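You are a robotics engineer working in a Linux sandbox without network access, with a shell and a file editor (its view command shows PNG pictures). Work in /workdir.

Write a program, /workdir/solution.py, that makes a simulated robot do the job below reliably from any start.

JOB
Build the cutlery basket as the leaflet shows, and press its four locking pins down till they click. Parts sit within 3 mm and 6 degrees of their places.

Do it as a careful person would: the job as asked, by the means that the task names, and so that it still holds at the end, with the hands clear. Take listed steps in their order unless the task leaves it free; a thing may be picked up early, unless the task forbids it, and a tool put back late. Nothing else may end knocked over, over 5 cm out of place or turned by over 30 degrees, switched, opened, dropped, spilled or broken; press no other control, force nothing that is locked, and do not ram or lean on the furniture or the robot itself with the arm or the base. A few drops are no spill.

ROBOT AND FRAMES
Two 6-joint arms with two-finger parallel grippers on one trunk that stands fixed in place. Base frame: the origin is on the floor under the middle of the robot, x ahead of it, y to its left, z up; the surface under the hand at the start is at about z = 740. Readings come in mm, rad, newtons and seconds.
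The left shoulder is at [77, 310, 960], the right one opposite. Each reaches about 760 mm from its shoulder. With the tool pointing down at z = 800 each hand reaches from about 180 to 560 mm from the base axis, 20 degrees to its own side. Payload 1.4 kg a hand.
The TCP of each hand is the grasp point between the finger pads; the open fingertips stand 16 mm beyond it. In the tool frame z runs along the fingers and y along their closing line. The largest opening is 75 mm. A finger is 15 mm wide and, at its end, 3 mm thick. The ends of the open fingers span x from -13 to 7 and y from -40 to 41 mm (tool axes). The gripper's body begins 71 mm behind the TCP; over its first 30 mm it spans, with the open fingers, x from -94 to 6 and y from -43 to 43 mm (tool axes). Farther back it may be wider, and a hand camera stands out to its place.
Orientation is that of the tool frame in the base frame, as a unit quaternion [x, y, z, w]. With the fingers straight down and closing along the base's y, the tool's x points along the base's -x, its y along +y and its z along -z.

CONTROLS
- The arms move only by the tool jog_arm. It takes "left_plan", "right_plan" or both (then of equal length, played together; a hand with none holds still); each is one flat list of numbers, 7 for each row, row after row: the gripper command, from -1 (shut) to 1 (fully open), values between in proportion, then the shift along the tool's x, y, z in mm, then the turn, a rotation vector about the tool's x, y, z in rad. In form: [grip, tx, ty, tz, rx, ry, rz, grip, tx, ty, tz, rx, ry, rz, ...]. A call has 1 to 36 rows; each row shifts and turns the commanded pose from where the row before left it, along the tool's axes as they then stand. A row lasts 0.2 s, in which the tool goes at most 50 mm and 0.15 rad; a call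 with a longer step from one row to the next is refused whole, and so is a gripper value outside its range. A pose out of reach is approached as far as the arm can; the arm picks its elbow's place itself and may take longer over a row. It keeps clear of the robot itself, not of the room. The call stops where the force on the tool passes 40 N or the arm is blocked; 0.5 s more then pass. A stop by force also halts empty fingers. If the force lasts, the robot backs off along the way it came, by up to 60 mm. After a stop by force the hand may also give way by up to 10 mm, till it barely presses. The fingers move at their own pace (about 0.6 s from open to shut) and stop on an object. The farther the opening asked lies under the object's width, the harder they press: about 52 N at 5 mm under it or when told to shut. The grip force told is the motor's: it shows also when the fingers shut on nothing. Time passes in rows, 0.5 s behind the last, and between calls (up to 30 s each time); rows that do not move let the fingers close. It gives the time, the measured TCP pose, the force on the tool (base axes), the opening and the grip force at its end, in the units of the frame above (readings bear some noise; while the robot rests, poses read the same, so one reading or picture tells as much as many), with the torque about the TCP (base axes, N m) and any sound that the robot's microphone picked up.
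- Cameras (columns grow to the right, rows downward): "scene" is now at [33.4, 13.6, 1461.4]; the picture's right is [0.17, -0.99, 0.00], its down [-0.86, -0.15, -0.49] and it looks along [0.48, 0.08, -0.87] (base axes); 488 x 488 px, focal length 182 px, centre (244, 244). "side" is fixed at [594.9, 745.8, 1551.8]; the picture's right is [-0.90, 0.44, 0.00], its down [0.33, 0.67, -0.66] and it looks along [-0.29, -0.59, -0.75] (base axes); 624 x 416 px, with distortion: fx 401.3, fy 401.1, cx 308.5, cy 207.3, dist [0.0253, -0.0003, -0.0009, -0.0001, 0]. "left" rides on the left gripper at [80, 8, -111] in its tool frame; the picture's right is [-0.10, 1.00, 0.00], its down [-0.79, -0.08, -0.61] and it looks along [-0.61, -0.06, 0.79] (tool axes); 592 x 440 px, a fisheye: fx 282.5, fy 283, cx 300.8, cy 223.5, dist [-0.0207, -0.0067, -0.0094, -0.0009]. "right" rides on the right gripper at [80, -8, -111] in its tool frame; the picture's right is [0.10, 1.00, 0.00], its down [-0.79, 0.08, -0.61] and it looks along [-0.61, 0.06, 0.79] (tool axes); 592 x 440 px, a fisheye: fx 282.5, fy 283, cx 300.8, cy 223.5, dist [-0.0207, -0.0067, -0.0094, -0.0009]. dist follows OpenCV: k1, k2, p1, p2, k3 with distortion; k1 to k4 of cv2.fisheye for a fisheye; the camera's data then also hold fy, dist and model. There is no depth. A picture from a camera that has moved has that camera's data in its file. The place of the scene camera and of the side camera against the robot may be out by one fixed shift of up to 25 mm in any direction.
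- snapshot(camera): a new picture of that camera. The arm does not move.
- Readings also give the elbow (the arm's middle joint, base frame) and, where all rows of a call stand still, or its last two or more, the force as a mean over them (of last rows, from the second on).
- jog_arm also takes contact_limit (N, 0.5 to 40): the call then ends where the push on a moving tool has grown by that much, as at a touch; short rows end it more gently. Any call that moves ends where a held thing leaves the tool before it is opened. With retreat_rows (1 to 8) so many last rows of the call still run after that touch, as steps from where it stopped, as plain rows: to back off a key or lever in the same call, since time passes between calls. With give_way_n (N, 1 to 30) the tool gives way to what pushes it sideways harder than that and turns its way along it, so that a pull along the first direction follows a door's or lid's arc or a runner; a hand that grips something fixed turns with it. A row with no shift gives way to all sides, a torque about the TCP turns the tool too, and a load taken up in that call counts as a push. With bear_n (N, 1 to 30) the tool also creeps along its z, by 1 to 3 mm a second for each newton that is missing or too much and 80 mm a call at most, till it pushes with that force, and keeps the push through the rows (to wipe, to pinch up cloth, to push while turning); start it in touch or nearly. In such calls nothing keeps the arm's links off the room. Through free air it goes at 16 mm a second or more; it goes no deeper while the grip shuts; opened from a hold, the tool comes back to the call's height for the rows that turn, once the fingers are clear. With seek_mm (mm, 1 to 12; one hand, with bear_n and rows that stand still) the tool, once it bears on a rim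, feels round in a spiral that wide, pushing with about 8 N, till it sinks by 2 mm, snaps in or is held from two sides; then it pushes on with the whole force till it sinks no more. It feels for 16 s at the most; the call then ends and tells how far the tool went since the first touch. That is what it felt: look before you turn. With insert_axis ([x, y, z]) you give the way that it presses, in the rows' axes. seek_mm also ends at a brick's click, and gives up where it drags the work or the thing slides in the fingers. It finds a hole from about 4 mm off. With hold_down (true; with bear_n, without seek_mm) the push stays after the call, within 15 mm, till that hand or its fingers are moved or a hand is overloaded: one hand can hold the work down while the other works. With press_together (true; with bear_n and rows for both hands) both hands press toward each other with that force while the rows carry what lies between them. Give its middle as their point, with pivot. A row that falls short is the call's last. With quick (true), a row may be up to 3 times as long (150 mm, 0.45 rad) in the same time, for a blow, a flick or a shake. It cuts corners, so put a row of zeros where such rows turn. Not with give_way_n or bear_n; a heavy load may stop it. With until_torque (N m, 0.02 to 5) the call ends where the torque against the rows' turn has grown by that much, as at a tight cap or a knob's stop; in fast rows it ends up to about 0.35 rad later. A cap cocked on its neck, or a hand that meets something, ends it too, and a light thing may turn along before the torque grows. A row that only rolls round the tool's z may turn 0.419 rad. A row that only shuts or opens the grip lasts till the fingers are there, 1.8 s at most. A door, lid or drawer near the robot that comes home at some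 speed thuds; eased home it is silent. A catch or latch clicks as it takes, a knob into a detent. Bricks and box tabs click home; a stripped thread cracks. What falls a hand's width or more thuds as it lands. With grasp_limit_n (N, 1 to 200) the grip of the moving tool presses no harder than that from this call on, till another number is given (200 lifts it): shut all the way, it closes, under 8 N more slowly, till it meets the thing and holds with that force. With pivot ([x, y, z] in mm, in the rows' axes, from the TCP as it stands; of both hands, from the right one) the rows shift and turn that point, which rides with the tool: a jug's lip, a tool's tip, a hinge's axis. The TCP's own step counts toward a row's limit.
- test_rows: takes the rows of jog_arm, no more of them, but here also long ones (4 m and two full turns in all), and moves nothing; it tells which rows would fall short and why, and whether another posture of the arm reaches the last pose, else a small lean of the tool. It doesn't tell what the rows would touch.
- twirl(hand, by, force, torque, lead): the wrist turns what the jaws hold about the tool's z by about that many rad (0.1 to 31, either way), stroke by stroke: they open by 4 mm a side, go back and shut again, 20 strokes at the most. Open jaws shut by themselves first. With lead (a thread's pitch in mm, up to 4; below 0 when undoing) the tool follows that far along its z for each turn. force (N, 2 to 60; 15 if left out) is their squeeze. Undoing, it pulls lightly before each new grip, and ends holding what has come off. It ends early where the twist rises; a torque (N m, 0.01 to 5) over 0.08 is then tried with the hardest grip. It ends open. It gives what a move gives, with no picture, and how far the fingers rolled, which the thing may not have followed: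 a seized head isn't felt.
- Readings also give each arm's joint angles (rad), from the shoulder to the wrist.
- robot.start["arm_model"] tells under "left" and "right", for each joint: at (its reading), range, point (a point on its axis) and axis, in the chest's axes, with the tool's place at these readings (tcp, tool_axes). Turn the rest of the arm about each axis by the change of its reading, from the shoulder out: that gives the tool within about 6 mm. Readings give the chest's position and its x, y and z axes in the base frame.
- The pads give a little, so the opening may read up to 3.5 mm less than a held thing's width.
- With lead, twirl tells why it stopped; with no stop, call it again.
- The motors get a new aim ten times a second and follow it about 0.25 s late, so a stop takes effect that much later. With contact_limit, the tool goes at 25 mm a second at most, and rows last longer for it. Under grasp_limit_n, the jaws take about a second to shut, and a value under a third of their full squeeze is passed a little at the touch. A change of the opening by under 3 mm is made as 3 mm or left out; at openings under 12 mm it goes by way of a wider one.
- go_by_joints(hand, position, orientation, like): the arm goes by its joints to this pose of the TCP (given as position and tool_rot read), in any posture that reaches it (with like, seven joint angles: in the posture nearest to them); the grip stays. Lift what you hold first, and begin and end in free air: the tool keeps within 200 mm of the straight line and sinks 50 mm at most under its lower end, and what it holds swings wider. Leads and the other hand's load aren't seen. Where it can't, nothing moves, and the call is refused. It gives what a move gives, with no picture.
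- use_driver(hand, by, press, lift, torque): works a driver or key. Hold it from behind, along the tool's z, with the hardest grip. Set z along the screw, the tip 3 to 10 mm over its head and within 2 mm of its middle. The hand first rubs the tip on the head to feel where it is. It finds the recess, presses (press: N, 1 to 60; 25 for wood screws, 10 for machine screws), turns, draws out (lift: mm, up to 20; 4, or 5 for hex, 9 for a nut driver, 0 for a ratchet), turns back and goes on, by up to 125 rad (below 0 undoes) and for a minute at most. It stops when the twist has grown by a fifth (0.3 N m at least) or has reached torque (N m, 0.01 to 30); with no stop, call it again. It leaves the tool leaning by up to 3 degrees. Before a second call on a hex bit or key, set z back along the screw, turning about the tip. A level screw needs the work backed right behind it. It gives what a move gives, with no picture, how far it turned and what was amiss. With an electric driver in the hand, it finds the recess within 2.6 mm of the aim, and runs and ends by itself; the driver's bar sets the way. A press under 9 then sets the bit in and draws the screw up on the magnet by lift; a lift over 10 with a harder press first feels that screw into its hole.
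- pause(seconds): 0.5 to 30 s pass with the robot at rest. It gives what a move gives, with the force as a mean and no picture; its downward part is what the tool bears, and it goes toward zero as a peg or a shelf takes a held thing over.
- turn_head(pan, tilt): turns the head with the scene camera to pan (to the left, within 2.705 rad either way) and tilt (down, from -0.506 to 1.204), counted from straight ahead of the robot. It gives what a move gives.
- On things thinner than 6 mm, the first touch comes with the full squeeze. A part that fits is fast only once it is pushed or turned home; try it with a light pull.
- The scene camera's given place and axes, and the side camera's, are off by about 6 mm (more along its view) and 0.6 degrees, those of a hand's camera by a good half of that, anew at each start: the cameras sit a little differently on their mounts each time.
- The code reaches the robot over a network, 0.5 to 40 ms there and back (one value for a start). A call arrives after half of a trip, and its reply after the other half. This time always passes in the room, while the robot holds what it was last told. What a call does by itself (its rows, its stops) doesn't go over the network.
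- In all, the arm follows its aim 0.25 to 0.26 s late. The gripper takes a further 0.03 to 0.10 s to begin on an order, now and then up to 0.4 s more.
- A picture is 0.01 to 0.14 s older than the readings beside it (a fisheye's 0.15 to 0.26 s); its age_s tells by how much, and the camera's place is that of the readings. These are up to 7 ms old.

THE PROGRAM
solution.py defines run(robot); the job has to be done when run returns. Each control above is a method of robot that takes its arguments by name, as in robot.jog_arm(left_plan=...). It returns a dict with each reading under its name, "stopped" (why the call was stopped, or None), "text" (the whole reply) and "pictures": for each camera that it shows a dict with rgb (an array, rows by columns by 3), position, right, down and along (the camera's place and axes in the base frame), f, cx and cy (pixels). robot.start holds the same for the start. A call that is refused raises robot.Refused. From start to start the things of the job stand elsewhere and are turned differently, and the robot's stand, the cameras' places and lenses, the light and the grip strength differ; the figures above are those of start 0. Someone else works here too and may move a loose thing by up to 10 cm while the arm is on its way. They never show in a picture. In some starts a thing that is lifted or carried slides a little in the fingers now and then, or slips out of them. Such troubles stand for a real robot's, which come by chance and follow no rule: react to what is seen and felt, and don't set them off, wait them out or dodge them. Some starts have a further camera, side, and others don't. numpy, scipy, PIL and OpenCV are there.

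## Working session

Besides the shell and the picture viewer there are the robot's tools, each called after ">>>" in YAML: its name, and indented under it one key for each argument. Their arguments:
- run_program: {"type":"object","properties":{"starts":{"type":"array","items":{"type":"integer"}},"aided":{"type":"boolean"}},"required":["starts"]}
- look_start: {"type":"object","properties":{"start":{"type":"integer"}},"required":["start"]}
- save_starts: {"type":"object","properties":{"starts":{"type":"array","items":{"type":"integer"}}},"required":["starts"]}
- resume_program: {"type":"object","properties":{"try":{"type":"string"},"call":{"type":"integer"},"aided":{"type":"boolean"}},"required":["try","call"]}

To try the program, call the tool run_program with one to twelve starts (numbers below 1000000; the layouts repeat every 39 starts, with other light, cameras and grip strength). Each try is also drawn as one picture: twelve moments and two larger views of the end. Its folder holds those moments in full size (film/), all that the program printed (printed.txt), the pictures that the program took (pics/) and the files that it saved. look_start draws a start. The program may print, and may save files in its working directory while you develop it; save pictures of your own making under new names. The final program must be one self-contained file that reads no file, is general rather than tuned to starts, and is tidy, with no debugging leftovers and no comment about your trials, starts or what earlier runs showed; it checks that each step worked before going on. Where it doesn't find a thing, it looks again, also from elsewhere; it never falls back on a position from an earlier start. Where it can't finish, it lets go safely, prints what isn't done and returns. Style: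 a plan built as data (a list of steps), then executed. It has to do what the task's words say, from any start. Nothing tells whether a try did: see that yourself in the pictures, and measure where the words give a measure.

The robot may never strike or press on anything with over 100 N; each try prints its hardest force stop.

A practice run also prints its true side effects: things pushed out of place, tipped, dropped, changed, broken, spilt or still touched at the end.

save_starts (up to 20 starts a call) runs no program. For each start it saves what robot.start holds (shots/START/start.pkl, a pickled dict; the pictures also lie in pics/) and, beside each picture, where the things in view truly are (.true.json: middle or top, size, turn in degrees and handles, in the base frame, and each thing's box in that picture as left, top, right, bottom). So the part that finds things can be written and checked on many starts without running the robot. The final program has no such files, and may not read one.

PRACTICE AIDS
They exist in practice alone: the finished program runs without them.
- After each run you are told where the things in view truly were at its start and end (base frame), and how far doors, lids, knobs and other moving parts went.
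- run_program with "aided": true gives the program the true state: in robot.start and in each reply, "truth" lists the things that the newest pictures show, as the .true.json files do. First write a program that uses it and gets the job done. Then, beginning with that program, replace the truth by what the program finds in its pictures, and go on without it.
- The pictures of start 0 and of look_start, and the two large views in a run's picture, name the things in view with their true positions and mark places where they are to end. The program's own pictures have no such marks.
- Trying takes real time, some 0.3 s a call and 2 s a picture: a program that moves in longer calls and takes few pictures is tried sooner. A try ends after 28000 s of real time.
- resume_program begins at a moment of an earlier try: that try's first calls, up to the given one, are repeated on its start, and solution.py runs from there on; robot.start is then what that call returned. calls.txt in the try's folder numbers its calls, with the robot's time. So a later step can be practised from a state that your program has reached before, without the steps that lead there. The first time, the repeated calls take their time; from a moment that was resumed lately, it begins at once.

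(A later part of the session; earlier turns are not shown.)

View /workdir/pics/a.png

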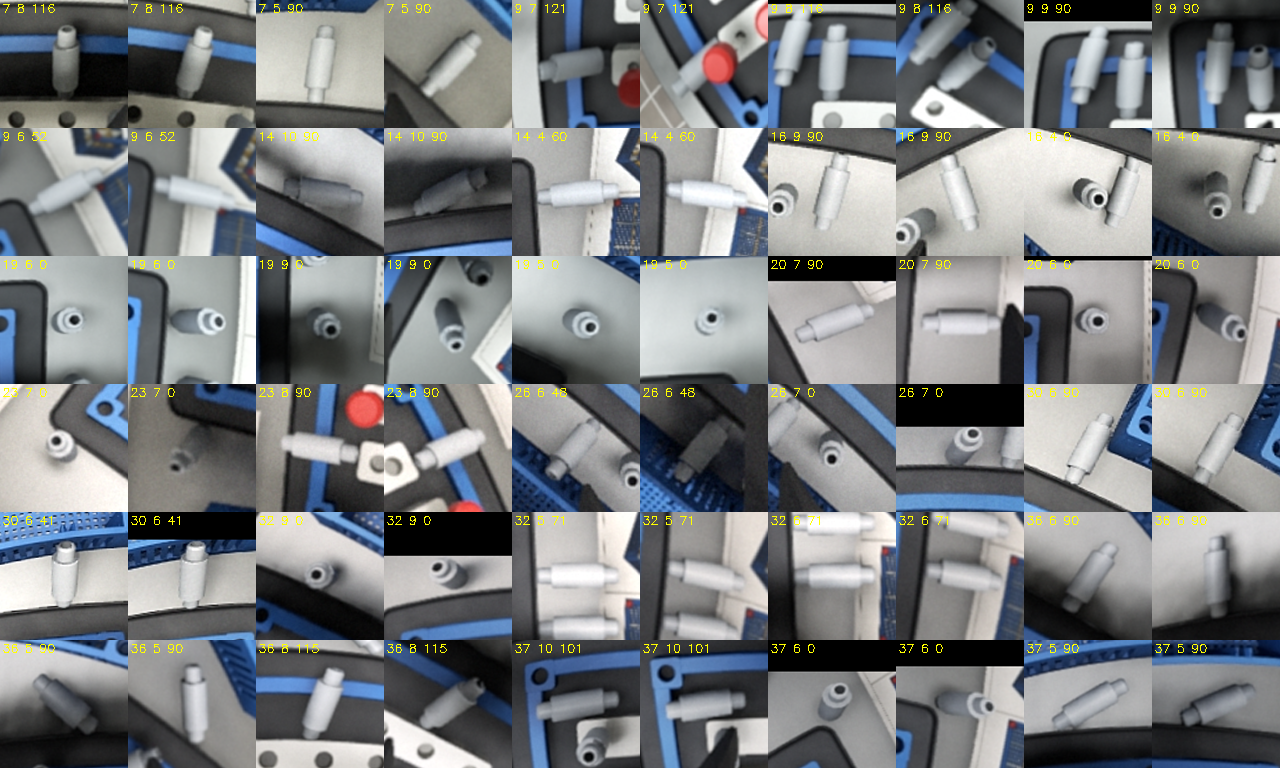

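```bash
cd /workdir; ls; ls src dev; wc -l src/*; cat src/a_base.py src/b_models.py
```

```text
dev
pics
runs
shots
solution.py
src
start0
tr.py
tr2.py
dev:
Ts.pkl
Ts2.pkl
Ts3.pkl
arm0.py
build.sh
ds.py
ex0.py
ex1.py
ex2.py
ex3.py
ex4.py
ex5.py
exlib.py
fake.py
fing.pkl
fing0.py
fing1.py
found.pkl
geo0.py
geo1.py
geo2.py
kin.py
mont.py
sol.py
t1.pkl
t1.py
t10.py
t11.py
t2.py
t3.py
t4.py
t5.py
t6.py
t7.py
t8.py
t9.py
t_kin.py
views.pkl
views2.pkl

src:
a_base.py
b_models.py
c_view.py
d_world.py
e_find.py
f_arm.py
g_plan.py
  198 src/a_base.py
  273 src/b_models.py
  194 src/c_view.py
  233 src/d_world.py
  243 src/e_find.py
   79 src/f_arm.py
  112 src/g_plan.py
 1332 total
"""Builds the cutlery basket: dividers, corner posts, top rail and locking pins.

The arms' readings are only roughly true, so everything is measured with the hand
cameras.  A Kalman filter holds the poses of all things, of the parts in the fingers and
the errors of both arms, and fits the things' edges to every picture.  Lengths are in mm.
"""
import itertools
from dataclasses import dataclass

import cv2
import numpy as np
from scipy.spatial.transform import Rotation

TABLE = 740.0
X, Y, Z = np.eye(3)
DEG = np.pi / 180


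class Trouble(Exception):
    """A step did not work out."""


# ---------------------------------------------------------------- poses

def rot(vector):
    vector = np.array(vector, float)
    return Rotation.from_rotvec(vector.reshape(-1, 3)).as_matrix().reshape(vector.shape + (3,))


def rotvec(matrix):
    return Rotation.from_matrix(np.array(matrix)).as_rotvec()


def frame(axes=np.eye(3), origin=(0, 0, 0)):
    axes, origin = np.asarray(axes, float), np.asarray(origin, float)
    pose = np.zeros(np.broadcast_shapes(axes.shape[:-2], origin.shape[:-1]) + (4, 4))
    pose[..., :3, :3], pose[..., :3, 3], pose[..., 3, 3] = axes, origin, 1
    return pose


def at(x=0.0, y=0.0, z=0.0, yaw=0.0):
    return frame(rot(Z * yaw), (x, y, z))


def turned(vector):
    return frame(rot(vector))


def moved(pose, step):
    return frame(origin=step) @ pose


def inverse(pose):
    return np.linalg.inv(pose)


def apply(pose, points):
    return np.asarray(points, float) @ np.swapaxes(pose[..., :3, :3], -1, -2) + (
        pose[..., None, :3, 3] if pose.ndim > 2 else pose[:3, 3])


def yaw_of(pose):
    return np.arctan2(pose[1, 0], pose[0, 0])


def wrap(angle, period=2 * np.pi):
    return (angle + period / 2) % period - period / 2


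def norm(vectors):
    return np.linalg.norm(vectors, axis=-1)


def unit(vectors):
    vectors = np.asarray(vectors, float)
    return vectors / (norm(vectors)[..., None] + 1e-12)


def dot(a, b):
    return (a * b).sum(-1)


def angle_between(a, b):
    return np.arccos(np.clip(dot(unit(a), unit(b)), -1, 1))


def along(axis, origin=(0, 0, 0)):
    """Frames whose z is the given axis."""
    axis = unit(axis)
    side = unit(np.cross(np.where(abs(axis[..., 2:]) > 0.9, -X, Z), axis))
    return frame(np.stack([np.cross(side, axis), side, axis], -1), origin)


def adjoint(pose):
    """Turns a small motion in a frame's own axes into one about the base's origin."""
    axes = pose[..., :3, :3]
    return np.block([[axes, np.cross(pose[..., :3, 3:], axes, axis=-2)], [0 * axes, axes]])


def between(a, b, shares):
    shares = np.asarray(shares, float)[:, None]
    turn = rotvec(a[:3, :3].T @ b[:3, :3])
    return frame(a[:3, :3] @ rot(shares * turn), a[:3, 3] + shares * (b[:3, 3] - a[:3, 3]))


def combos(*lists):
    return np.array(list(itertools.product(*lists)), float)


# ---------------------------------------------------------------- kinematics

MIRROR = np.diag([1.0, -1.0, 1.0, 1.0])
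SHOULDER = np.array([60.0, -300.0, 960.1])
SHOULDER_OUT, UPPER_ARM, WRIST, HAND, TCP_OFFSET = 20.0, 264.0, 74.0, 166.3, 44.0
FOREARM, FOREARM_BEND = np.hypot(245, 60), np.arctan2(60, 245)
JOINT_LOW = np.array([-2.583, -1.536, 0.40, -1.536, 0.035, -2.059])
JOINT_HIGH = np.array([3.019, 2.059, 3.054, 1.536, 3.107, 2.059])


def sided(side, pose):
    """The left arm is the mirror image of the right one."""
    return MIRROR @ pose @ MIRROR if side == "left" else pose


def wrist_axes(swing, pitch, lean):
    out = np.stack([np.cos(swing), np.sin(swing), 0 * swing], -1)
    across = np.cross(Z, out)
    ahead = np.sin(pitch)[..., None] * out + np.cos(pitch)[..., None] * Z
    hinge = np.cross(across, ahead)
    sin, cos = np.sin(lean)[..., None], np.cos(lean)[..., None]
    return out, across, ahead, np.stack([hinge, sin * across - cos * ahead, sin * ahead + cos * across], -1)


def chain(side, q):
    """The tool's pose, and a point and the axis of each joint."""
    q = np.moveaxis(np.asarray(q, float), -1, 0)
    out, across, ahead, axes = wrist_axes(q[0], q[1] + q[2] + q[3], q[4])

    def link(length, angle):
        return length * (np.sin(angle)[..., None] * out + np.cos(angle)[..., None] * Z)

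    shoulder = SHOULDER + SHOULDER_OUT * out
    elbow = shoulder + link(UPPER_ARM, q[1])
    wrist = elbow + link(FOREARM, q[1] + q[2] - FOREARM_BEND)
    centre = wrist + WRIST * ahead
    tool = axes @ rot(q[5][..., None] * Z)
    pose = frame(tool, centre + HAND * tool[..., 2] + TCP_OFFSET * tool[..., 0])
    points = np.stack([SHOULDER + 0 * out, shoulder, elbow, wrist, centre, centre], -2)
    hinges = np.stack([Z + 0 * out, across, across, across, axes[..., 0], axes[..., 2]], -2)
    if side == "left":
        points, hinges = points * [1, -1, 1], hinges * [-1, 1, -1]
    return sided(side, pose), points, hinges


def forward(side, q):
    return chain(side, q)[0]


def joint_motions(side, q):
    """The motion about the base's origin that each joint gives (6 by 6)."""
    _, points, hinges = chain(side, q)
    return np.concatenate([np.cross(points, hinges), hinges], -1).swapaxes(-1, -2)


def solve_joints(side, pose):
    """Joint angles for tool poses, and how far (rad) they keep from the joints' ends."""
    pose = sided(side, pose)
    tool_x, tool_z = pose[..., :3, 0], pose[..., :3, 2]
    centre = pose[..., :3, 3] - HAND * tool_z - TCP_OFFSET * tool_x - SHOULDER
    swing = np.arctan2(centre[..., 1], centre[..., 0])
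    out = np.stack([np.cos(swing), np.sin(swing), 0 * swing], -1)
    pitch = np.arctan2(dot(tool_z, out), tool_z[..., 2]) % (2 * np.pi)
    lean = np.arccos(np.clip(dot(tool_z, np.cross(Z, out)), -1, 1))
    axes = wrist_axes(swing, pitch, lean)[3]
    roll = np.arctan2(dot(tool_x, axes[..., 1]), dot(tool_x, axes[..., 0]))
    reach = dot(centre, out) - SHOULDER_OUT - WRIST * np.sin(pitch)
    rise = centre[..., 2] - WRIST * np.cos(pitch)
    cos = (reach ** 2 + rise ** 2 - UPPER_ARM ** 2 - FOREARM ** 2) / (2 * UPPER_ARM * FOREARM)
    bend = np.arccos(np.clip(cos, -1, 1))
    lift = np.arctan2(reach, rise) - np.arctan2(FOREARM * np.sin(bend), UPPER_ARM + FOREARM * np.cos(bend))
    elbow = bend + FOREARM_BEND
    q = np.stack([swing, lift, elbow, pitch - lift - elbow, lean, roll], -1)
    return q, np.minimum(q - JOINT_LOW, JOINT_HIGH - q).min(-1) - np.maximum(cos - 1, 0)


def gravity_loads(side, q):
    """The weight's torque on each joint, in rough units (kg m)."""
    pose, points, hinges = chain(side, q)
    elbow, wrist, centre = (points[..., i, :] for i in (2, 3, 4))
    masses = [(2, 1.3, (points[..., 1, :] + elbow) / 2), (3, 1.0, (elbow + wrist) / 2), (4, 0.45, (wrist + centre) / 2),
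              (6, 0.8, centre + 60 * pose[..., :3, 2] + 8 * pose[..., :3, 0])]
    loads = np.zeros(np.shape(q))
    for joints, mass, place in masses:
        torque = dot(np.cross(place[..., None, :] - points, -Z), hinges)
        loads[..., :joints] += mass / 1000 * torque[..., :joints]
    return loads


# ---------------------------------------------------------------- the things' shapes

BLUE, YELLOW, RED, WHITE, GREY, STEEL, DARK = range(7)

BASKET_HALF, BASKET_HIGH, WALL, FLOOR = np.array([140.0, 105.0]), 70.0, 6.0, 4.0
CORNERS = combos((-126, 126), (-91, 91))
LONG_SLOTS, SHORT_SLOTS = (-33.2, 33.2), (-67.25, 0.0, 67.25)
DIVIDER_HIGH, DIVIDER_THICK = 76.0, 4.0
RAIL_HIGH, RAIL_BAR = 14.0, 15.5
POST_LONG, POST_RADIUS, SPIGOT_RADIUS, BORE_RADIUS = 71.0, 11.4, 7.5, 4.0
POST_FOOT, POST_HEAD = 12.0, 13.0
PIN_LONG, PIN_RADIUS, HEAD_RADIUS, HEAD_HIGH = 98.0, 3.5, 11.8, 15.5
TRAY_HALF, TRAY_FLOOR, TRAY_RIM = np.array([170.4, 135.5]), 4.0, 11.0
RACK_HALF, RACK_HOLES = 93.7, (-75.0, -25.0, 25.0, 75.0)
POST_RACK_Y, POST_RACK_HIGH, PIN_RACK_Y, PIN_RACK_HIGH = 27.5, 21.0, -27.0, 44.0
CLIP_ROWS = (-90.0, -45.0, 0.0, 45.0, 90.0)
LEAFLET_WIDE, LEAFLET_HIGH, LEAFLET_LEAN = 420.0, 297.0, 30 * DEG


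class Shape:
    """Boxes and upright cylinders that fill a thing, and points on its edges.

    An edge point holds its place, its tangent, the normals of the two faces that meet
    there, its colour, and whether it also shows where it is no outline (the first face
    is then the brighter one)."""

    def __init__(self, colour):
        self.colour = colour
        self.solids = np.zeros((0, 8))
        self.edges = np.zeros((0, 14))
        self.barrels = []

    def solid(self, low, high, round_=False, colour=None):
        low, high = np.minimum(low, high), np.maximum(low, high)
        row = [*(low + high) / 2, *(high - low) / 2, round_, self.colour if colour is None else colour]
        self.solids = np.vstack([self.solids, row])

    def _add(self, places, tangents, first, second, colour, crease):
        columns = np.broadcast_arrays(places, tangents, first, second)
        tags = np.tile([self.colour if colour is None else colour, crease], (len(places), 1))
        self.edges = np.vstack([self.edges, np.hstack([*columns, tags])])

    def line(self, a, b, first, second, step=5.0, colour=None, crease=False):
        a, b = np.array(a, float), np.array(b, float)
        count = max(1, round(norm(b - a) / step))
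        shares = (np.arange(count) + 0.5)[:, None] / count
        self._add(a + shares * (b - a), unit(b - a), first, second, colour, crease)

    def ring(self, centre, radius, first=Z, hole=False, count=16, colour=None, crease=False):
        angles = np.arange(count) * 2 * np.pi / count
        out = np.stack([np.cos(angles), np.sin(angles), 0 * angles], -1)
        self._add(centre + radius * out, np.cross(Z, out), first, -out if hole else out, colour, crease)

    def oblong(self, centre, half, first=Z, hole=False, cut=(5, 5), **look):
        for sign, (out, run, k) in itertools.product((-1, 1), ((X, Y, 0), (Y, X, 1))):
            middle, reach = centre + sign * half[k] * out, (half[1 - k] - cut[k]) * run
            self.line(middle - reach, middle + reach, first, out * (-sign if hole else sign), **look)

    def barrel(self, low, high, radius, xy=(0, 0), colour=None, step=4.0, fill=True):
        colour = self.colour if colour is None else colour
        count = max(1, round((high - low - 2) / step))
        heights = low + 1 + (np.arange(count) + 0.5) / count * (high - low - 2)
        self.barrels += [(*xy, z, radius, colour) for z in heights]
        if fill:
            self.solid((xy[0] - radius, xy[1] - radius, low), (xy[0] + radius, xy[1] + radius, high), True, colour)

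    def balls(self):
        """Balls (x, y, z, radius) that roughly fill the shape."""
        balls = []
        for row in self.solids:
            radius = row[3:6].min()
            spans = [np.linspace(-half, half, 1 + int(np.ceil(half / 11))) for half in row[3:6] - radius]
            balls += [(*place, radius) for place in row[:3] + combos(*spans)]
        return np.array(balls)

    def outline(self, eye):
        """The edge points that show from a place, each with the way out of its face."""
        place, tangent, first, second = (self.edges[:, i:i + 3] for i in (0, 3, 6, 9))
        sight = unit(eye - place)
        a, b = dot(first, sight), dot(second, sight)
        crease = self.edges[:, 13] > 0
        shows = np.where(crease, a > 0.12, (a * b < 0) | ((np.minimum(a, b) < 0.03) & (np.maximum(a, b) > 0)))
        out = np.where((a > b)[:, None] | crease[:, None], second, first)
        rows = np.hstack([place, tangent, out, self.edges[:, 12:13], (crease & (b > 0))[:, None]])[shows]
        if self.barrels:
            barrels = np.array(self.barrels)
            away = (eye - barrels[:, :3]) * [1, 1, 0]
            cos = np.minimum(barrels[:, 3] / (norm(away) + 1e-9), 1)[:, None]
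            for sign in (-1, 1):
                out = cos * unit(away) + sign * np.sqrt(1 - cos ** 2) * np.cross(Z, unit(away))
                sides = np.hstack([barrels[:, :3] + barrels[:, 3:4] * out, Z + 0 * out, out, barrels[:, 4:], 0 * cos])
                rows = np.vstack([rows, sides[cos[:, 0] < 0.9]])
        return rows


def frame_shape(high, wall):
    """What basket and rail share: four walls, and corner blocks with a hole in each."""
    shape = Shape(BLUE)
    x, y = BASKET_HALF
    for sign in (-1, 1):
        shape.solid((-112, sign * (y - wall), 0), (112, sign * y, high))
        shape.solid((sign * (x - wall), -77, 0), (sign * x, 77, high))
    shape.oblong(high * Z, BASKET_HALF, crease=True)
    shape.oblong(high * Z, BASKET_HALF - wall, hole=True, cut=(30 - wall, 30 - wall), crease=True)
    for corner in CORNERS:
        sx, sy = np.sign(corner)
        shape.solid((*corner - 14, 0), (*corner + 14, high))
        shape.ring((*corner, high), 7.45, hole=True, crease=True)
        shape.line((sx * 112, sy * 81, high), (sx * 112, sy * (y - wall - 1), high), Z, -sx * X, 4, crease=True)
        shape.line((sx * 116, sy * 77, high), (sx * (x - wall - 1), sy * 77, high), Z, -sy * Y, 4, crease=True)
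    return shape


def basket_shape():
    shape = frame_shape(BASKET_HIGH, WALL)
    shape.solid((*-BASKET_HALF, 0), (*BASKET_HALF, FLOOR))
    shape.oblong(0.7 * Z, BASKET_HALF - 0.5, -Z, step=10)
    for corner in CORNERS:
        shape.barrel(0, BASKET_HIGH, 5, np.sign(corner) * (BASKET_HALF - 5), step=6, fill=False)
    return shape


def divider_shape(length, colour, notches):
    shape = Shape(colour)
    half, thick = length / 2, DIVIDER_THICK / 2
    shape.solid((-half, -thick, 0), (half, thick, DIVIDER_HIGH))
    ends = [-half, *(x + side * 5 for x in notches for side in (-1, 1)), half]
    for sign in (-1, 1):
        for a, b in zip(ends[::2], ends[1::2]):
            shape.line((a + 2, sign * thick, DIVIDER_HIGH), (b - 2, sign * thick, DIVIDER_HIGH), Z, sign * Y, 6)
        shape.line((-half + 4, sign * thick, 0), (half - 4, sign * thick, 0), -Z, sign * Y, 10)
        for end in (-1, 1):
            shape.line((end * half, sign * thick, 4), (end * half, sign * thick, DIVIDER_HIGH - 2), end * X, sign * Y, 4)
        shape.line((sign * half, -1.2, DIVIDER_HIGH), (sign * half, 1.2, DIVIDER_HIGH), Z, sign * X, 0.6)
    return shape


def post_shape():
    """The origin is at the middle."""
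    shape = Shape(GREY)
    end = POST_LONG / 2
    shape.barrel(POST_FOOT - end, end - POST_HEAD, POST_RADIUS, step=3)
    for sign, spigot in ((-1, POST_FOOT), (1, POST_HEAD)):
        shape.barrel(*sorted((sign * (end - spigot), sign * (end - 2))), SPIGOT_RADIUS, step=2.5, fill=False)
        shape.solid((-SPIGOT_RADIUS, -SPIGOT_RADIUS, 0), (SPIGOT_RADIUS, SPIGOT_RADIUS, sign * (end - 1)), True)
        shape.ring(sign * (end - spigot) * Z, POST_RADIUS, sign * Z, count=20)
        shape.ring(sign * (end - 1) * Z, SPIGOT_RADIUS - 0.6, sign * Z)
        shape.ring(sign * end * Z, BORE_RADIUS, sign * Z, hole=True, count=12, crease=True)
    return shape


def pin_shape():
    """The origin is at the tip."""
    shape = Shape(RED)
    neck = PIN_LONG - HEAD_HIGH
    shape.barrel(2, neck, PIN_RADIUS, colour=STEEL, step=3)
    shape.barrel(neck, PIN_LONG - 2, HEAD_RADIUS, step=2.5)
    shape.ring(neck * Z, HEAD_RADIUS, -Z, count=28)
    shape.ring((PIN_LONG - 2) * Z, HEAD_RADIUS, count=28)
    shape.ring(0.7 * Z, PIN_RADIUS - 0.7, -Z, count=12, colour=STEEL)
    return shape


def tray_shape(racks):
    shape = Shape(DARK)
    x, y = TRAY_HALF
    shape.solid((-x, -y, 0), (x, y, TRAY_FLOOR))
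    for sign in (-1, 1):
        shape.solid((-x, sign * (y - 4), 0), (x, sign * y, TRAY_RIM))
        shape.solid((sign * (x - 4), -y, 0), (sign * x, y, TRAY_RIM))
    shape.oblong(TRAY_RIM * Z, TRAY_HALF, cut=(20, 20), step=12)
    for y, half, high, hole in racks:
        shape.solid((-RACK_HALF, y - half, 0), (RACK_HALF, y + half, high), colour=WHITE)
        shape.oblong(np.array([0, y, high]), (RACK_HALF, half), colour=WHITE, crease=True)
        for x in RACK_HOLES:
            shape.ring((x, y, high), hole, hole=True, count=12, colour=WHITE, crease=True)
    return shape


def leaflet_shape():
    """The origin is at the middle of the lower edge; z runs up the sheet, x into it."""
    shape = Shape(WHITE)
    half = LEAFLET_WIDE / 2
    shape.solid((0, -half, 0), (30, half, LEAFLET_HIGH))
    for z, out in ((0, -Z), (LEAFLET_HIGH, Z)):
        shape.line((0, -half, z), (0, half, z), -X, out, 8, crease=True)
    for sign in (-1, 1):
        shape.line((0, sign * half, 0), (0, sign * half, LEAFLET_HIGH), -X, sign * Y, 8, crease=True)
    return shape


SHAPES = {
    "basket": basket_shape(),
    "rail": frame_shape(RAIL_HIGH, RAIL_BAR),
    "long divider": divider_shape(266, YELLOW, SHORT_SLOTS),
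    "short divider": divider_shape(196, WHITE, ()),
    "post": post_shape(),
    "pin": pin_shape(),
    "rail tray": tray_shape([(POST_RACK_Y, 18.3, POST_RACK_HIGH, 8.4), (PIN_RACK_Y, 15.6, PIN_RACK_HIGH, 4.9)]),
    "divider tray": tray_shape([]),
    "leaflet": leaflet_shape(),
}

# The right hand's fingers in tool axes, y counting outward from the pad: the back's outline, and the pad's far edge.
FINGER_BACKS = {-1: [(6.4, 0, 14.2), (7.8, 2.1, 12), (7.7, 5.05, -4.7), (8, 6.7, -14.6), (7.5, 22.3, -51.4), (5.3, 23.95, -62)],
                1: [(5.8, 0, 15.3), (8.1, 1.2, 11.35), (8, 4.35, -6.2), (8.2, 5.85, -15), (8.2, 22.7, -55.5), (8, 22.9, -62.4)]}
FINGER_PADS = {-1: [(-17.3, 0.5, 4.4), (-37, 1.5, -20.5)], 1: [(-17.6, 0.4, 4.4), (-44, 1.3, -30)]}


def finger_lines(side, opening):
    for sign in (-1, 1):
        way = sign if side == "right" else -sign
        yield way, *(np.array(line[sign]) * [1, way, 1] + way * opening / 2 * Y for line in (FINGER_BACKS, FINGER_PADS))


def fingers_shape(side, opening):
    shape = Shape(DARK)
    to_camera = unit(X - Z)
    for way, back, pad in finger_lines(side, opening):
        shape.line(back[0], back[1], to_camera, Z, 1.0, crease=True)
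        for a, b in zip(back[1:], back[2:]):
            shape.line(a, b, to_camera, way * Y, 2.5, crease=True)
        if opening > 18:
            shape.line(*pad, to_camera, -way * Y, 3.0, crease=True)
    return shape


def rod_shape(radius, low, high):
    shape = Shape(DARK)
    shape.barrel(low, high, radius)
    return shape


def stand_shape():
    """The plate that carries both arms, and their feet."""
    shape = Shape(DARK)
    shape.solid((-60, -450, 838), (195, 450, 896))
    for y in (-300, 300):
        shape.barrel(896, 1000, 50, (SHOULDER[0], y))
    return shape


# A finger in slices along the tool's z: the slice's place, its far edge and its thickness.
FINGER_SLICES = ((13.8, -14, 3.6), (4, -19.5, 4.4), (-7, -26, 5.6), (-19, -35, 9), (-34, -47, 15.5), (-50, -62, 22))
STAND, UPPER_ARM_ROD, FOREARM_ROD, WRIST_MOTOR = stand_shape(), rod_shape(42, 0, 300), rod_shape(52, -40, 260), rod_shape(38, -30, 98)


def gripper_shape(side, opening):
    shape = Shape(DARK)
    for (z, far, thick), way in itertools.product(FINGER_SLICES, (-1, 1)):
        shape.solid((far, way * opening / 2, min(z + 7, 16)), (8, way * (opening / 2 + thick), z - 7))
    shape.solid((-94, -60, -101), (8, 60, -55))
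    shape.barrel(-280, -101, 33, (-TCP_OFFSET, 0))
    y = 9 if side == "left" else -9
    shape.solid((-20, y - 9, -138), (75, y + 9, -118))
    shape.solid((70, y - 15, -140), (107, y + 15, -103))
    return shape


def gripper_balls(side, opening):
    """The fingers come first."""
    balls = [(x, way * (opening + thick) / 2, z, thick / 2 + 0.4) for z, far, thick in FINGER_SLICES for way in (-1, 1)
             for x in np.linspace(far + thick / 2, 7.5 - thick / 2, 4)]
    y = 9 if side == "left" else -9
    balls += [(x, y, -66, 14) for x, y in combos(np.linspace(-84, -3, 4), np.linspace(-50, 50, 5))]
    balls += [(x, y, -88, 20) for x, y in combos((-78, -10), (-28, 0, 28))]
    balls += [(-TCP_OFFSET, 0, z, 38) for z in (-120, -170)] + [(x, y, -128, 16) for x in (10, 35, 60)]
    return np.array(balls + [(88, y, -121, 24)])


FINGER_BALLS = 8 * len(FINGER_SLICES)
```

```bash
cd /workdir; cat src/c_view.py src/d_world.py
```

```text
# ---------------------------------------------------------------- pictures

def nudged(pose, step):
    return pose @ frame(rot(step[3:]), step[:3])


def root_of(cov):
    values, vectors = np.linalg.eigh(cov)
    return vectors * np.sqrt(np.maximum(values, 1e-14))


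def tint(rgb, colour):
    """How much pixels have of a colour."""
    red, green, blue = rgb[..., 0], rgb[..., 1], rgb[..., 2]
    if colour == BLUE:
        return blue - red
    if colour == YELLOW:
        return (red + green) / 2 - blue
    if colour == RED:
        return red - green
    return rgb.min(-1) if colour == WHITE else -rgb.max(-1)


class Solids:
    """Boxes and cylinders, each with its pose."""

    def __init__(self, placed):
        placed = [(shape.solids, pose) for shape, pose in placed]
        self.rows = np.vstack([np.zeros((0, 8))] + [rows for rows, _ in placed])
        self.axes = np.vstack([np.zeros((0, 3, 3))] + [np.tile(pose[:3, :3], (len(rows), 1, 1)) for rows, pose in placed])
        self.centres = np.vstack([np.zeros((0, 3))] + [apply(pose, rows[:, :3]) for rows, pose in placed])
        self.halves, self.round = self.rows[:, 3:6], self.rows[:, 6] > 0

    def _local(self, points):
        flat = points.reshape(-1, 3) @ self.axes.transpose(1, 0, 2).reshape(3, -1)
        return flat.reshape(points.shape[:-1] + self.centres.shape) - np.einsum("si,sij->sj", self.centres, self.axes)

    def hide(self, eye, points, margin=0.0):
        """Which points lie behind a solid."""
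        start = self._local(eye)
        way = self._local(points) - start + 1e-9
        halves = self.halves + margin
        first, second = (-halves - start) / way, (halves - start) / way
        enter, leave = np.minimum(first, second).max(-1), np.maximum(first, second).min(-1)
        square = dot(way[..., :2], way[..., :2])
        middle = -dot(start[..., :2], way[..., :2]) / square
        spread = middle ** 2 - (dot(start[..., :2], start[..., :2]) - halves[:, 0] ** 2) / square
        spread = np.sign(spread) * np.sqrt(abs(spread))
        enter = np.where(self.round, np.maximum(enter, middle - spread), enter)
        leave = np.where(self.round, np.minimum(leave, middle + spread), leave)
        return ((enter < leave) & (leave > 0) & (enter < 1)).any(-1)

    def distance(self, points):
        """How far points are from the nearest solid."""
        local = abs(self._local(points))
        gaps = local - self.halves
        gaps[..., self.round, 0] = norm(local[..., self.round, :2]) - self.halves[self.round, 0]
        gaps[..., self.round, 1] = -1e3
        return (norm(np.maximum(gaps, 0)) + np.minimum(gaps.max(-1), 0)).min(-1, initial=1e3)


@dataclass
class Fit:
    """A shape fitted to a picture: the step from the guess, and what the edges tell of it."""
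    step: np.ndarray
    weight: np.ndarray
    pull: np.ndarray
    points: int = 0
    support: float = 0.0
    used: bool = False

    @property
    def leap(self):
        return norm(self.step[:3]) / 2 + 100 * norm(self.step[3:5])


class View:
    """A picture from a hand's fisheye camera."""
    STEP = 0.5

    def __init__(self, picture):
        self.rgb = cv2.GaussianBlur(np.asarray(picture["rgb"], np.float32), (0, 0), 0.6)
        self.focal = np.array([picture["f"], picture["fy"]])
        self.centre = np.array([picture["cx"], picture["cy"]])
        self.dist = picture["dist"]
        axes = rot(rotvec(np.transpose([picture["right"], picture["down"], picture["along"]])))
        self.pose = self.told_pose = frame(axes, picture["position"])
        self.hand, self.opening = None, 0.0
        rows, columns = np.indices(self.rgb.shape[:2])
        self.lens = (np.hypot(columns - self.centre[0], rows - self.centre[1]) < 277).astype(np.float32)
        self.lens[:2] = self.lens[-2:] = self.lens[:, :2] = self.lens[:, -2:] = 0
        self.free = self.lens

    def project(self, points):
        """Pixels of points that are given in the camera's frame."""
        radius = np.hypot(points[..., 0], points[..., 1]) + 1e-9
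        angle = np.minimum(np.arctan2(radius, points[..., 2]), 1.25)
        bent = angle * np.polyval([*self.dist[::-1], 1], angle * angle)
        return self.centre + self.focal * points[..., :2] * (bent / radius)[..., None]

    def pixels(self, points):
        return self.project(apply(inverse(self.pose), points))

    @staticmethod
    def sample(image, pixels):
        flat = pixels.reshape(-1, 2).astype(np.float32)
        padded = np.vstack([flat, np.zeros((-len(flat) % 256 or 256, 2), np.float32)]).reshape(-1, 256, 2)
        values = cv2.remap(image, padded, None, cv2.INTER_LINEAR)
        return values.reshape((-1,) + image.shape[2:])[:len(flat)].reshape(pixels.shape[:-1] + image.shape[2:])

    def outline(self, shape, pose, others, mask):
        """A shape's edge points in sight: pixel, normal, pixels per step of the pose, and their rows."""
        eye = self.pose[:3, 3]
        local = inverse(pose) @ self.pose
        rows = shape.outline(local[:3, 3])
        place, tangent, out = rows[:, :3], rows[:, 3:6], rows[:, 6:9]
        sight = unit(local[:3, 3] - place)
        across = np.cross(sight, tangent)
        steep = norm(across) > 0.2
        across = unit(across) * np.sign(dot(across, out))[:, None]
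        pixel, ahead, aside = (self.project(apply(inverse(local), p)) for p in (place, place + tangent / 4, place + across / 4))
        normal = unit((ahead - pixel)[:, ::-1] * [1, -1])
        gain = 4 * dot(aside - pixel, normal)
        normal *= np.sign(gain)[:, None]
        keep = steep & (self.sample(mask, pixel) > 0.99)
        probe = apply(pose, place + 0.4 * across + 1.5 * sight)
        keep[keep] = ~Solids([(shape, pose)]).hide(eye, probe[keep], -0.1)
        keep[keep] = ~others.hide(eye, probe[keep], 0.6)
        slopes = abs(gain)[:, None] * np.hstack([across, np.cross(place, across)])
        return pixel[keep], normal[keep], slopes[keep], rows[keep]

    def edges_near(self, pixel, normal, colours, reach, mask):
        """For each offset along the normals, the nearest edge of the right look and its strength."""
        offsets = np.arange(-reach - 2, reach + 2.1, self.STEP)
        places = pixel[:, None] + offsets[:, None] * normal[:, None]
        rgb = self.sample(self.rgb, places)
        contrast = np.zeros((len(pixel), len(offsets) - 6))
        slope = np.zeros_like(contrast)
        for colour in np.unique(colours):
            mine = colours == colour
            line = rgb[mine]
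            inside, outside = line[:, :-6], line[:, 6:]
            if colour in (GREY, STEEL):
                slope[mine] = norm(line[:, 2:-4] - line[:, 4:-2])
                plain = np.clip((0.42 - np.ptp(inside, axis=-1) / (inside.max(-1) + 20)) / 0.12, 0, 1)
                contrast[mine] = 2.4 * slope[mine] * plain / (np.maximum(inside, outside).mean(-1) + 25)
            else:
                amount = tint(line, colour)
                slope[mine] = amount[:, 2:-4] - amount[:, 4:-2]
                level = np.maximum(abs(amount[:, :-6]), abs(amount[:, 6:]))
                coloured = np.clip(amount[:, :-6] / (inside.max(-1) + 15) / 0.15 - 1, 0, 1) if colour < WHITE else 1
                contrast[mine] = 2 * slope[mine] * coloured / (level + 25)
        left, middle, right = slope[:, :-2], slope[:, 1:-1], slope[:, 2:]
        strength = np.clip((contrast[:, 1:-1] - 0.07) / 0.2, 0, 1)
        peak = (middle >= left) & (middle > right) & (strength > 0) & (self.sample(mask, places[:, 4:-4]) > 0.99)
        place = offsets[4:-4] + self.STEP * (right - left) / (2 * np.maximum(2 * middle - left - right, 1e-6))
        index = np.arange(peak.shape[1])
        before = np.maximum.accumulate(np.where(peak, index, -999), axis=1)
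        after = np.minimum.accumulate(np.where(peak, index, 999)[:, ::-1], axis=1)[:, ::-1]
        nearest = np.clip(np.where(index - before < after - index, before, after), 0, index[-1])
        return np.take_along_axis(place * peak, nearest, 1), np.take_along_axis(strength * peak, nearest, 1)

    def fit(self, shape, pose, cov, others, mask=None):
        """Fits a shape's edges, starting from a pose that is known as well as cov tells."""
        mask = self.free if mask is None else mask
        root, found, dice = root_of(cov), np.zeros(6), np.random.default_rng(0)
        for spread in (1.0, 0.25, 0.0):
            pixel, normal, slopes, rows = self.outline(shape, nudged(pose, root @ found), others, mask)
            if len(pixel) < 6:
                return Fit(np.zeros(6), np.zeros((6, 6)), np.zeros(6))
            gains = slopes @ root
            doubt = spread * np.percentile(norm(gains), 80)
            reach = int(np.clip(3 * doubt + 3, 3, 50))
            places, strengths = self.edges_near(pixel, normal, rows[:, 9], reach, mask)
            tries = found + 1.3 * spread * dice.normal(size=(int(np.clip(10 * doubt, 1, 70)), 6))
            tries[0] = found
            products = (gains[:, :, None] * gains[:, None]).reshape(-1, 36)
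            points = np.arange(len(pixel))
            worth = min(1.0, 60 / len(pixel))
            for blur in np.geomspace(max(1.2, 0.7 * doubt), 0.7, 9 if spread else 4):
                shifts = (tries - found) @ gains.T
                index = np.clip(np.rint((shifts + reach) / self.STEP).astype(int), 0, places.shape[1] - 1)
                edge = places[points, index]
                near = strengths[points, index] * np.exp(-0.5 * ((edge - shifts) / (1.3 * blur)) ** 2)
                weights = near * worth / blur ** 2
                pulls = (weights * (edge + gains @ found)) @ gains
                tries = np.linalg.solve((weights @ products).reshape(-1, 6, 6) + np.eye(6), pulls[..., None])[..., 0]
            best = np.argmax(worth * near.sum(1) - 0.4 * dot(tries, tries))
            guess, found = root @ found, tries[best]
        weights = weights[best]
        return Fit(root @ found, slopes.T @ (weights[:, None] * slopes), (weights * (edge[best] + slopes @ guess)) @ slopes,
                   len(pixel), near[best].mean())


# ---------------------------------------------------------------- the filter

# How far an arm may be out: the joints' zeros, their sag under weight, the arm's foot and the tool's
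# place; then the rest, which changes slowly with posture, and the gears' play, which changes fast.
ARM_DOUBT = np.array([[0.008, 0.01, 0.006, 0.037, 0.022, 0.04], [0, 0.007, 0.005, 0.1, 0.2, 0],
                      [8.5, 2, 1, 0.005, 0.012, 0.001], [0.7, 0.5, 3.5, 0.001, 0.002, 0.005],
                      [0.7, 0.7, 0.5, 0.003, 0.0035, 0.002], [0.0024, 0.0006, 0.0006, 0.001, 0.001, 0.001]])
DRIFT_TRAVEL, PLAY_TRAVEL = 0.6, 0.015
MOUNT_DOUBT = np.array([2.2, 2.2, 3.8, 0.005, 0.005, 0.005])
EDGE_DOUBT = np.diag(np.repeat([0.15, 0.0007], 3) ** 2)
MIDDLE = np.array([400.0, 0.0, 750.0])


def doubts(level, height, tilt, yaw):
    return np.array([level, level, height, tilt, tilt, yaw])


def corrected(pose, error):
    return frame(rot(error[..., 3:]) @ pose[..., :3, :3], pose[..., :3, 3] + error[..., :3])


class Thing:
    """Its pose is given in the base frame or, while a hand holds it, in that tool's frame."""

    def __init__(self, kind, pose, index, base):
        self.kind, self.shape, self.own_pose, self.index = kind, SHAPES[kind], pose, index
        self.base, self.hand = base, None
        self.fit = None

    @property
    def pose(self):
        return self.hand.tool() @ self.own_pose if self.hand else self.own_pose

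    @property
    def place(self):
        return self.pose[:3, 3]

    def rides_on(self, other):
        return self is other or (self.base is not None and self.base.rides_on(other))


class Hand:
    """What is known of an arm: its readings, and how far the truth lies from them."""

    def __init__(self, side, world, start):
        self.side, self.world, self.outward = side, world, 1 if side == "left" else -1
        self.errors = np.zeros(ARM_DOUBT.size)
        self.index, self.mount_index = world.grow(ARM_DOUBT.ravel()), world.grow(MOUNT_DOUBT)
        self.joints = np.delete(start[side + "_joint angles"], 2)
        self.read(start)
        self.mount = self.told_mount = inverse(self.read_pose) @ View(start["pictures"][side]).told_pose
        world.hands.append(self)
        slopes = np.zeros((3, len(world.cov)))
        slopes[:, self.index] = self.error_terms(np.array([0.3, 0.4, 1.5, 1.1, np.pi / 2, 0]))[:3]
        world.update(slopes, np.eye(3) / 3.5 ** 2, np.zeros(3))

    def read(self, reply):
        pose = forward(self.side, np.delete(reply[self.side + "_joint angles"], 2))
        pose[:3, 3] = reply[self.side + "_position"]
        self._arrive(pose, max(0.0, reply[self.side + "_opening"]))

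    def recall(self, view):
        """Takes the arm to be where it was when it took a picture."""
        self._arrive(view.told_pose @ inverse(self.told_mount), view.opening)
        view.pose = self.camera()

    def _arrive(self, pose, opening):
        joints = solve_joints(self.side, pose)[0]
        travel = abs(joints - self.joints)
        kept = np.exp(-np.concatenate([np.full(6, norm(travel) / DRIFT_TRAVEL), travel / PLAY_TRAVEL]))
        self.errors[-12:] *= kept
        self.world.fade(self.index[-12:], kept, ARM_DOUBT[-2:].ravel())
        self.joints, self.opening, self.read_pose, self.terms = joints, opening, pose, self.error_terms(joints)

    def error_terms(self, joints):
        """The TCP's shift and the tool's turn that each of the arm's errors gives."""
        pose, motions = forward(self.side, joints), joint_motions(self.side, joints)
        here = frame(origin=pose[..., :3, 3])
        terms = [motions, motions * gravity_loads(self.side, joints)[..., None, :],
                 adjoint(frame(origin=MIDDLE)), adjoint(pose), adjoint(here), motions]
        return adjoint(inverse(here)) @ np.concatenate(np.broadcast_arrays(*terms), -1)

    def tool(self):
        return corrected(self.read_pose, self.terms @ self.errors)

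    def tool_at(self, joints):
        return corrected(forward(self.side, joints), self.error_terms(joints) @ self.errors)

    def joints_for(self, pose):
        """What the joints will read when the tool is truly at a pose, and how far that is from their ends."""
        joints, margin = solve_joints(self.side, corrected(pose, -self.terms @ self.errors))
        for _ in range(2):
            joints, margin = solve_joints(self.side, corrected(pose, -self.error_terms(joints) @ self.errors))
        return joints, margin

    def parts(self):
        """The shapes that make up the arm, with their poses."""
        _, (_, shoulder, elbow, wrist, centre, _), hinges = chain(self.side, self.joints)
        return [(gripper_shape(self.side, self.opening), self.tool()), (UPPER_ARM_ROD, along(elbow - shoulder, shoulder)),
                (FOREARM_ROD, along(elbow - wrist, wrist + 20 * Z)), (WRIST_MOTOR, along(self.outward * hinges[4], centre))]

    def camera(self):
        return self.tool() @ self.mount

    def motion(self, of_camera=False):
        """How the tool or the camera moves with the filter's state."""
        motion = np.zeros((6, len(self.world.cov)))
        motion[:, self.index] = adjoint(frame(origin=self.tool()[:3, 3])) @ self.terms
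        if of_camera:
            motion[:, self.mount_index] = adjoint(self.camera())
        return motion

    def mask(self, view):
        """The part of a picture that the gripper leaves free."""
        covered = np.zeros(view.lens.shape, np.uint8)
        for way, back, pad in finger_lines(self.side, self.opening):
            corners = np.vstack([back, pad[0] + 2.2 * (pad[1] - pad[0]), pad[0], back[0] - 19 * X])
            outline = view.project(apply(inverse(self.mount), corners))
            cv2.fillPoly(covered, [np.rint(outline).astype(np.int32)], 1)
            covered[int(outline[len(back) - 1, 1]):, 105:495] = 1
        return view.lens * (cv2.dilate(covered, np.ones((7, 7), np.uint8)) == 0)


class World:
    """The poses of all things and the arms' errors, with their joint covariance."""

    def __init__(self):
        self.cov = np.zeros((0, 0))
        self.things, self.hands = [], []

    def grow(self, sigmas):
        index = len(self.cov) + np.arange(len(sigmas))
        self.cov = np.pad(self.cov, (0, len(sigmas)))
        self.cov[index, index] = np.square(sigmas)
        return index

    def fade(self, index, kept, sigmas):
        self.cov[index] *= kept[:, None]
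        self.cov[:, index] *= kept
        self.cov[index, index] += (1 - kept ** 2) * sigmas ** 2

    def of(self, *kinds):
        return [thing for thing in self.things if thing.kind in kinds]

    def solids(self, without=()):
        """All things and arms but those named."""
        arms = [part for hand in self.hands if hand not in without for part in hand.parts()]
        return Solids([(thing.shape, thing.pose) for thing in self.things if thing not in without] + arms + [(STAND, np.eye(4))])

    def motion(self, thing):
        motion = thing.hand.motion() if thing.hand else np.zeros((6, len(self.cov)))
        motion[:, thing.index] = adjoint(thing.pose)
        return motion

    def _tie(self, thing, pose, motion, sigmas):
        """From now on the thing's error is that motion, and a doubt of its own."""
        link = np.eye(len(self.cov))
        link[thing.index] = np.linalg.solve(adjoint(pose), motion)
        self.cov = link @ self.cov @ link.T
        self.cov[thing.index, thing.index] += np.square(sigmas)

    def add(self, kind, pose, sigmas, base=None):
        thing = Thing(kind, pose, self.grow(np.zeros(6)), base)
        self.things.append(thing)
        self.put(thing, pose, sigmas, base)
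        return thing

    def put(self, thing, pose, sigmas, base=None):
        """Forgets where a thing was; it is now believed to be at this pose, resting on base."""
        self._tie(thing, pose, self.motion(base) if base else np.zeros((6, len(self.cov))), sigmas)
        thing.own_pose, thing.base, thing.hand = pose, base, None

    def hand_over(self, thing, hand, sigmas, base=None):
        """A hand takes the thing, or with None lets go of it."""
        pose = thing.pose
        self._tie(thing, pose, self.motion(thing) - (hand.motion() if hand else 0), sigmas)
        thing.own_pose, thing.hand, thing.base = inverse(hand.tool()) @ pose if hand else pose, hand, base

    def loosen(self, thing, sigmas):
        """The thing may have moved by so much, with all that rests on it."""
        spread = np.zeros((len(self.cov), 6))
        for rider in self.things:
            if rider.rides_on(thing):
                spread[rider.index] = adjoint(inverse(rider.pose) @ thing.pose) * sigmas
        self.cov += spread @ spread.T

    def update(self, slopes, weight, pull):
        """Takes in a measurement of slopes @ state, given by its normal equations."""
        cross = self.cov @ slopes.T
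        gain = cross @ np.linalg.inv(np.eye(len(pull)) + weight @ slopes @ cross)
        self.cov -= gain @ weight @ cross.T
        self.cov = (self.cov + self.cov.T) / 2
        step = gain @ pull
        for thing in self.things:
            thing.own_pose = nudged(thing.own_pose, step[thing.index])
        for hand in self.hands:
            hand.errors += step[hand.index]
            hand.mount = nudged(hand.mount, step[hand.mount_index])

    def match(self, view, shape, pose, motion, others, mask=None, least=0.35):
        """Fits a shape to a picture and, where enough of its edges show, learns from that."""
        view.pose = view.hand.camera()
        slopes = np.linalg.solve(adjoint(pose), motion - view.hand.motion(of_camera=True))
        fit = view.fit(shape, pose, slopes @ self.cov @ slopes.T + EDGE_DOUBT, others, mask)
        if fit.points >= 12 and fit.support > least + 2.5 / fit.points:
            soften = np.linalg.inv(np.eye(6) + fit.weight @ EDGE_DOUBT * (1 + fit.leap ** 2))
            self.update(slopes, soften @ fit.weight, soften @ fit.pull)
            fit.used = True
        return fit

    def match_thing(self, view, thing, least=0.35):
        return self.match(view, thing.shape, thing.pose, self.motion(thing), self.solids([thing, view.hand]), None, least)

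    def view_of(self, hand, picture):
        """A picture just taken; the fingers in it tell how the camera sits."""
        view = View(picture)
        view.hand, view.opening = hand, hand.opening
        hand.recall(view)
        held = Solids([(thing.shape, thing.pose) for thing in self.things if thing.hand is hand])
        self.match(view, fingers_shape(hand.side, hand.opening), hand.tool(), hand.motion(), held, view.lens, 0.45)
        view.free, view.pose = hand.mask(view), hand.camera()
        return view

    def see(self, view, things):
        view.hand.recall(view)
        for thing in things:
            for _ in range(3):
                thing.fit = self.match_thing(view, thing)
                if not thing.fit.used or thing.fit.leap < 3:
                    break
        view.pose = view.hand.camera()
```

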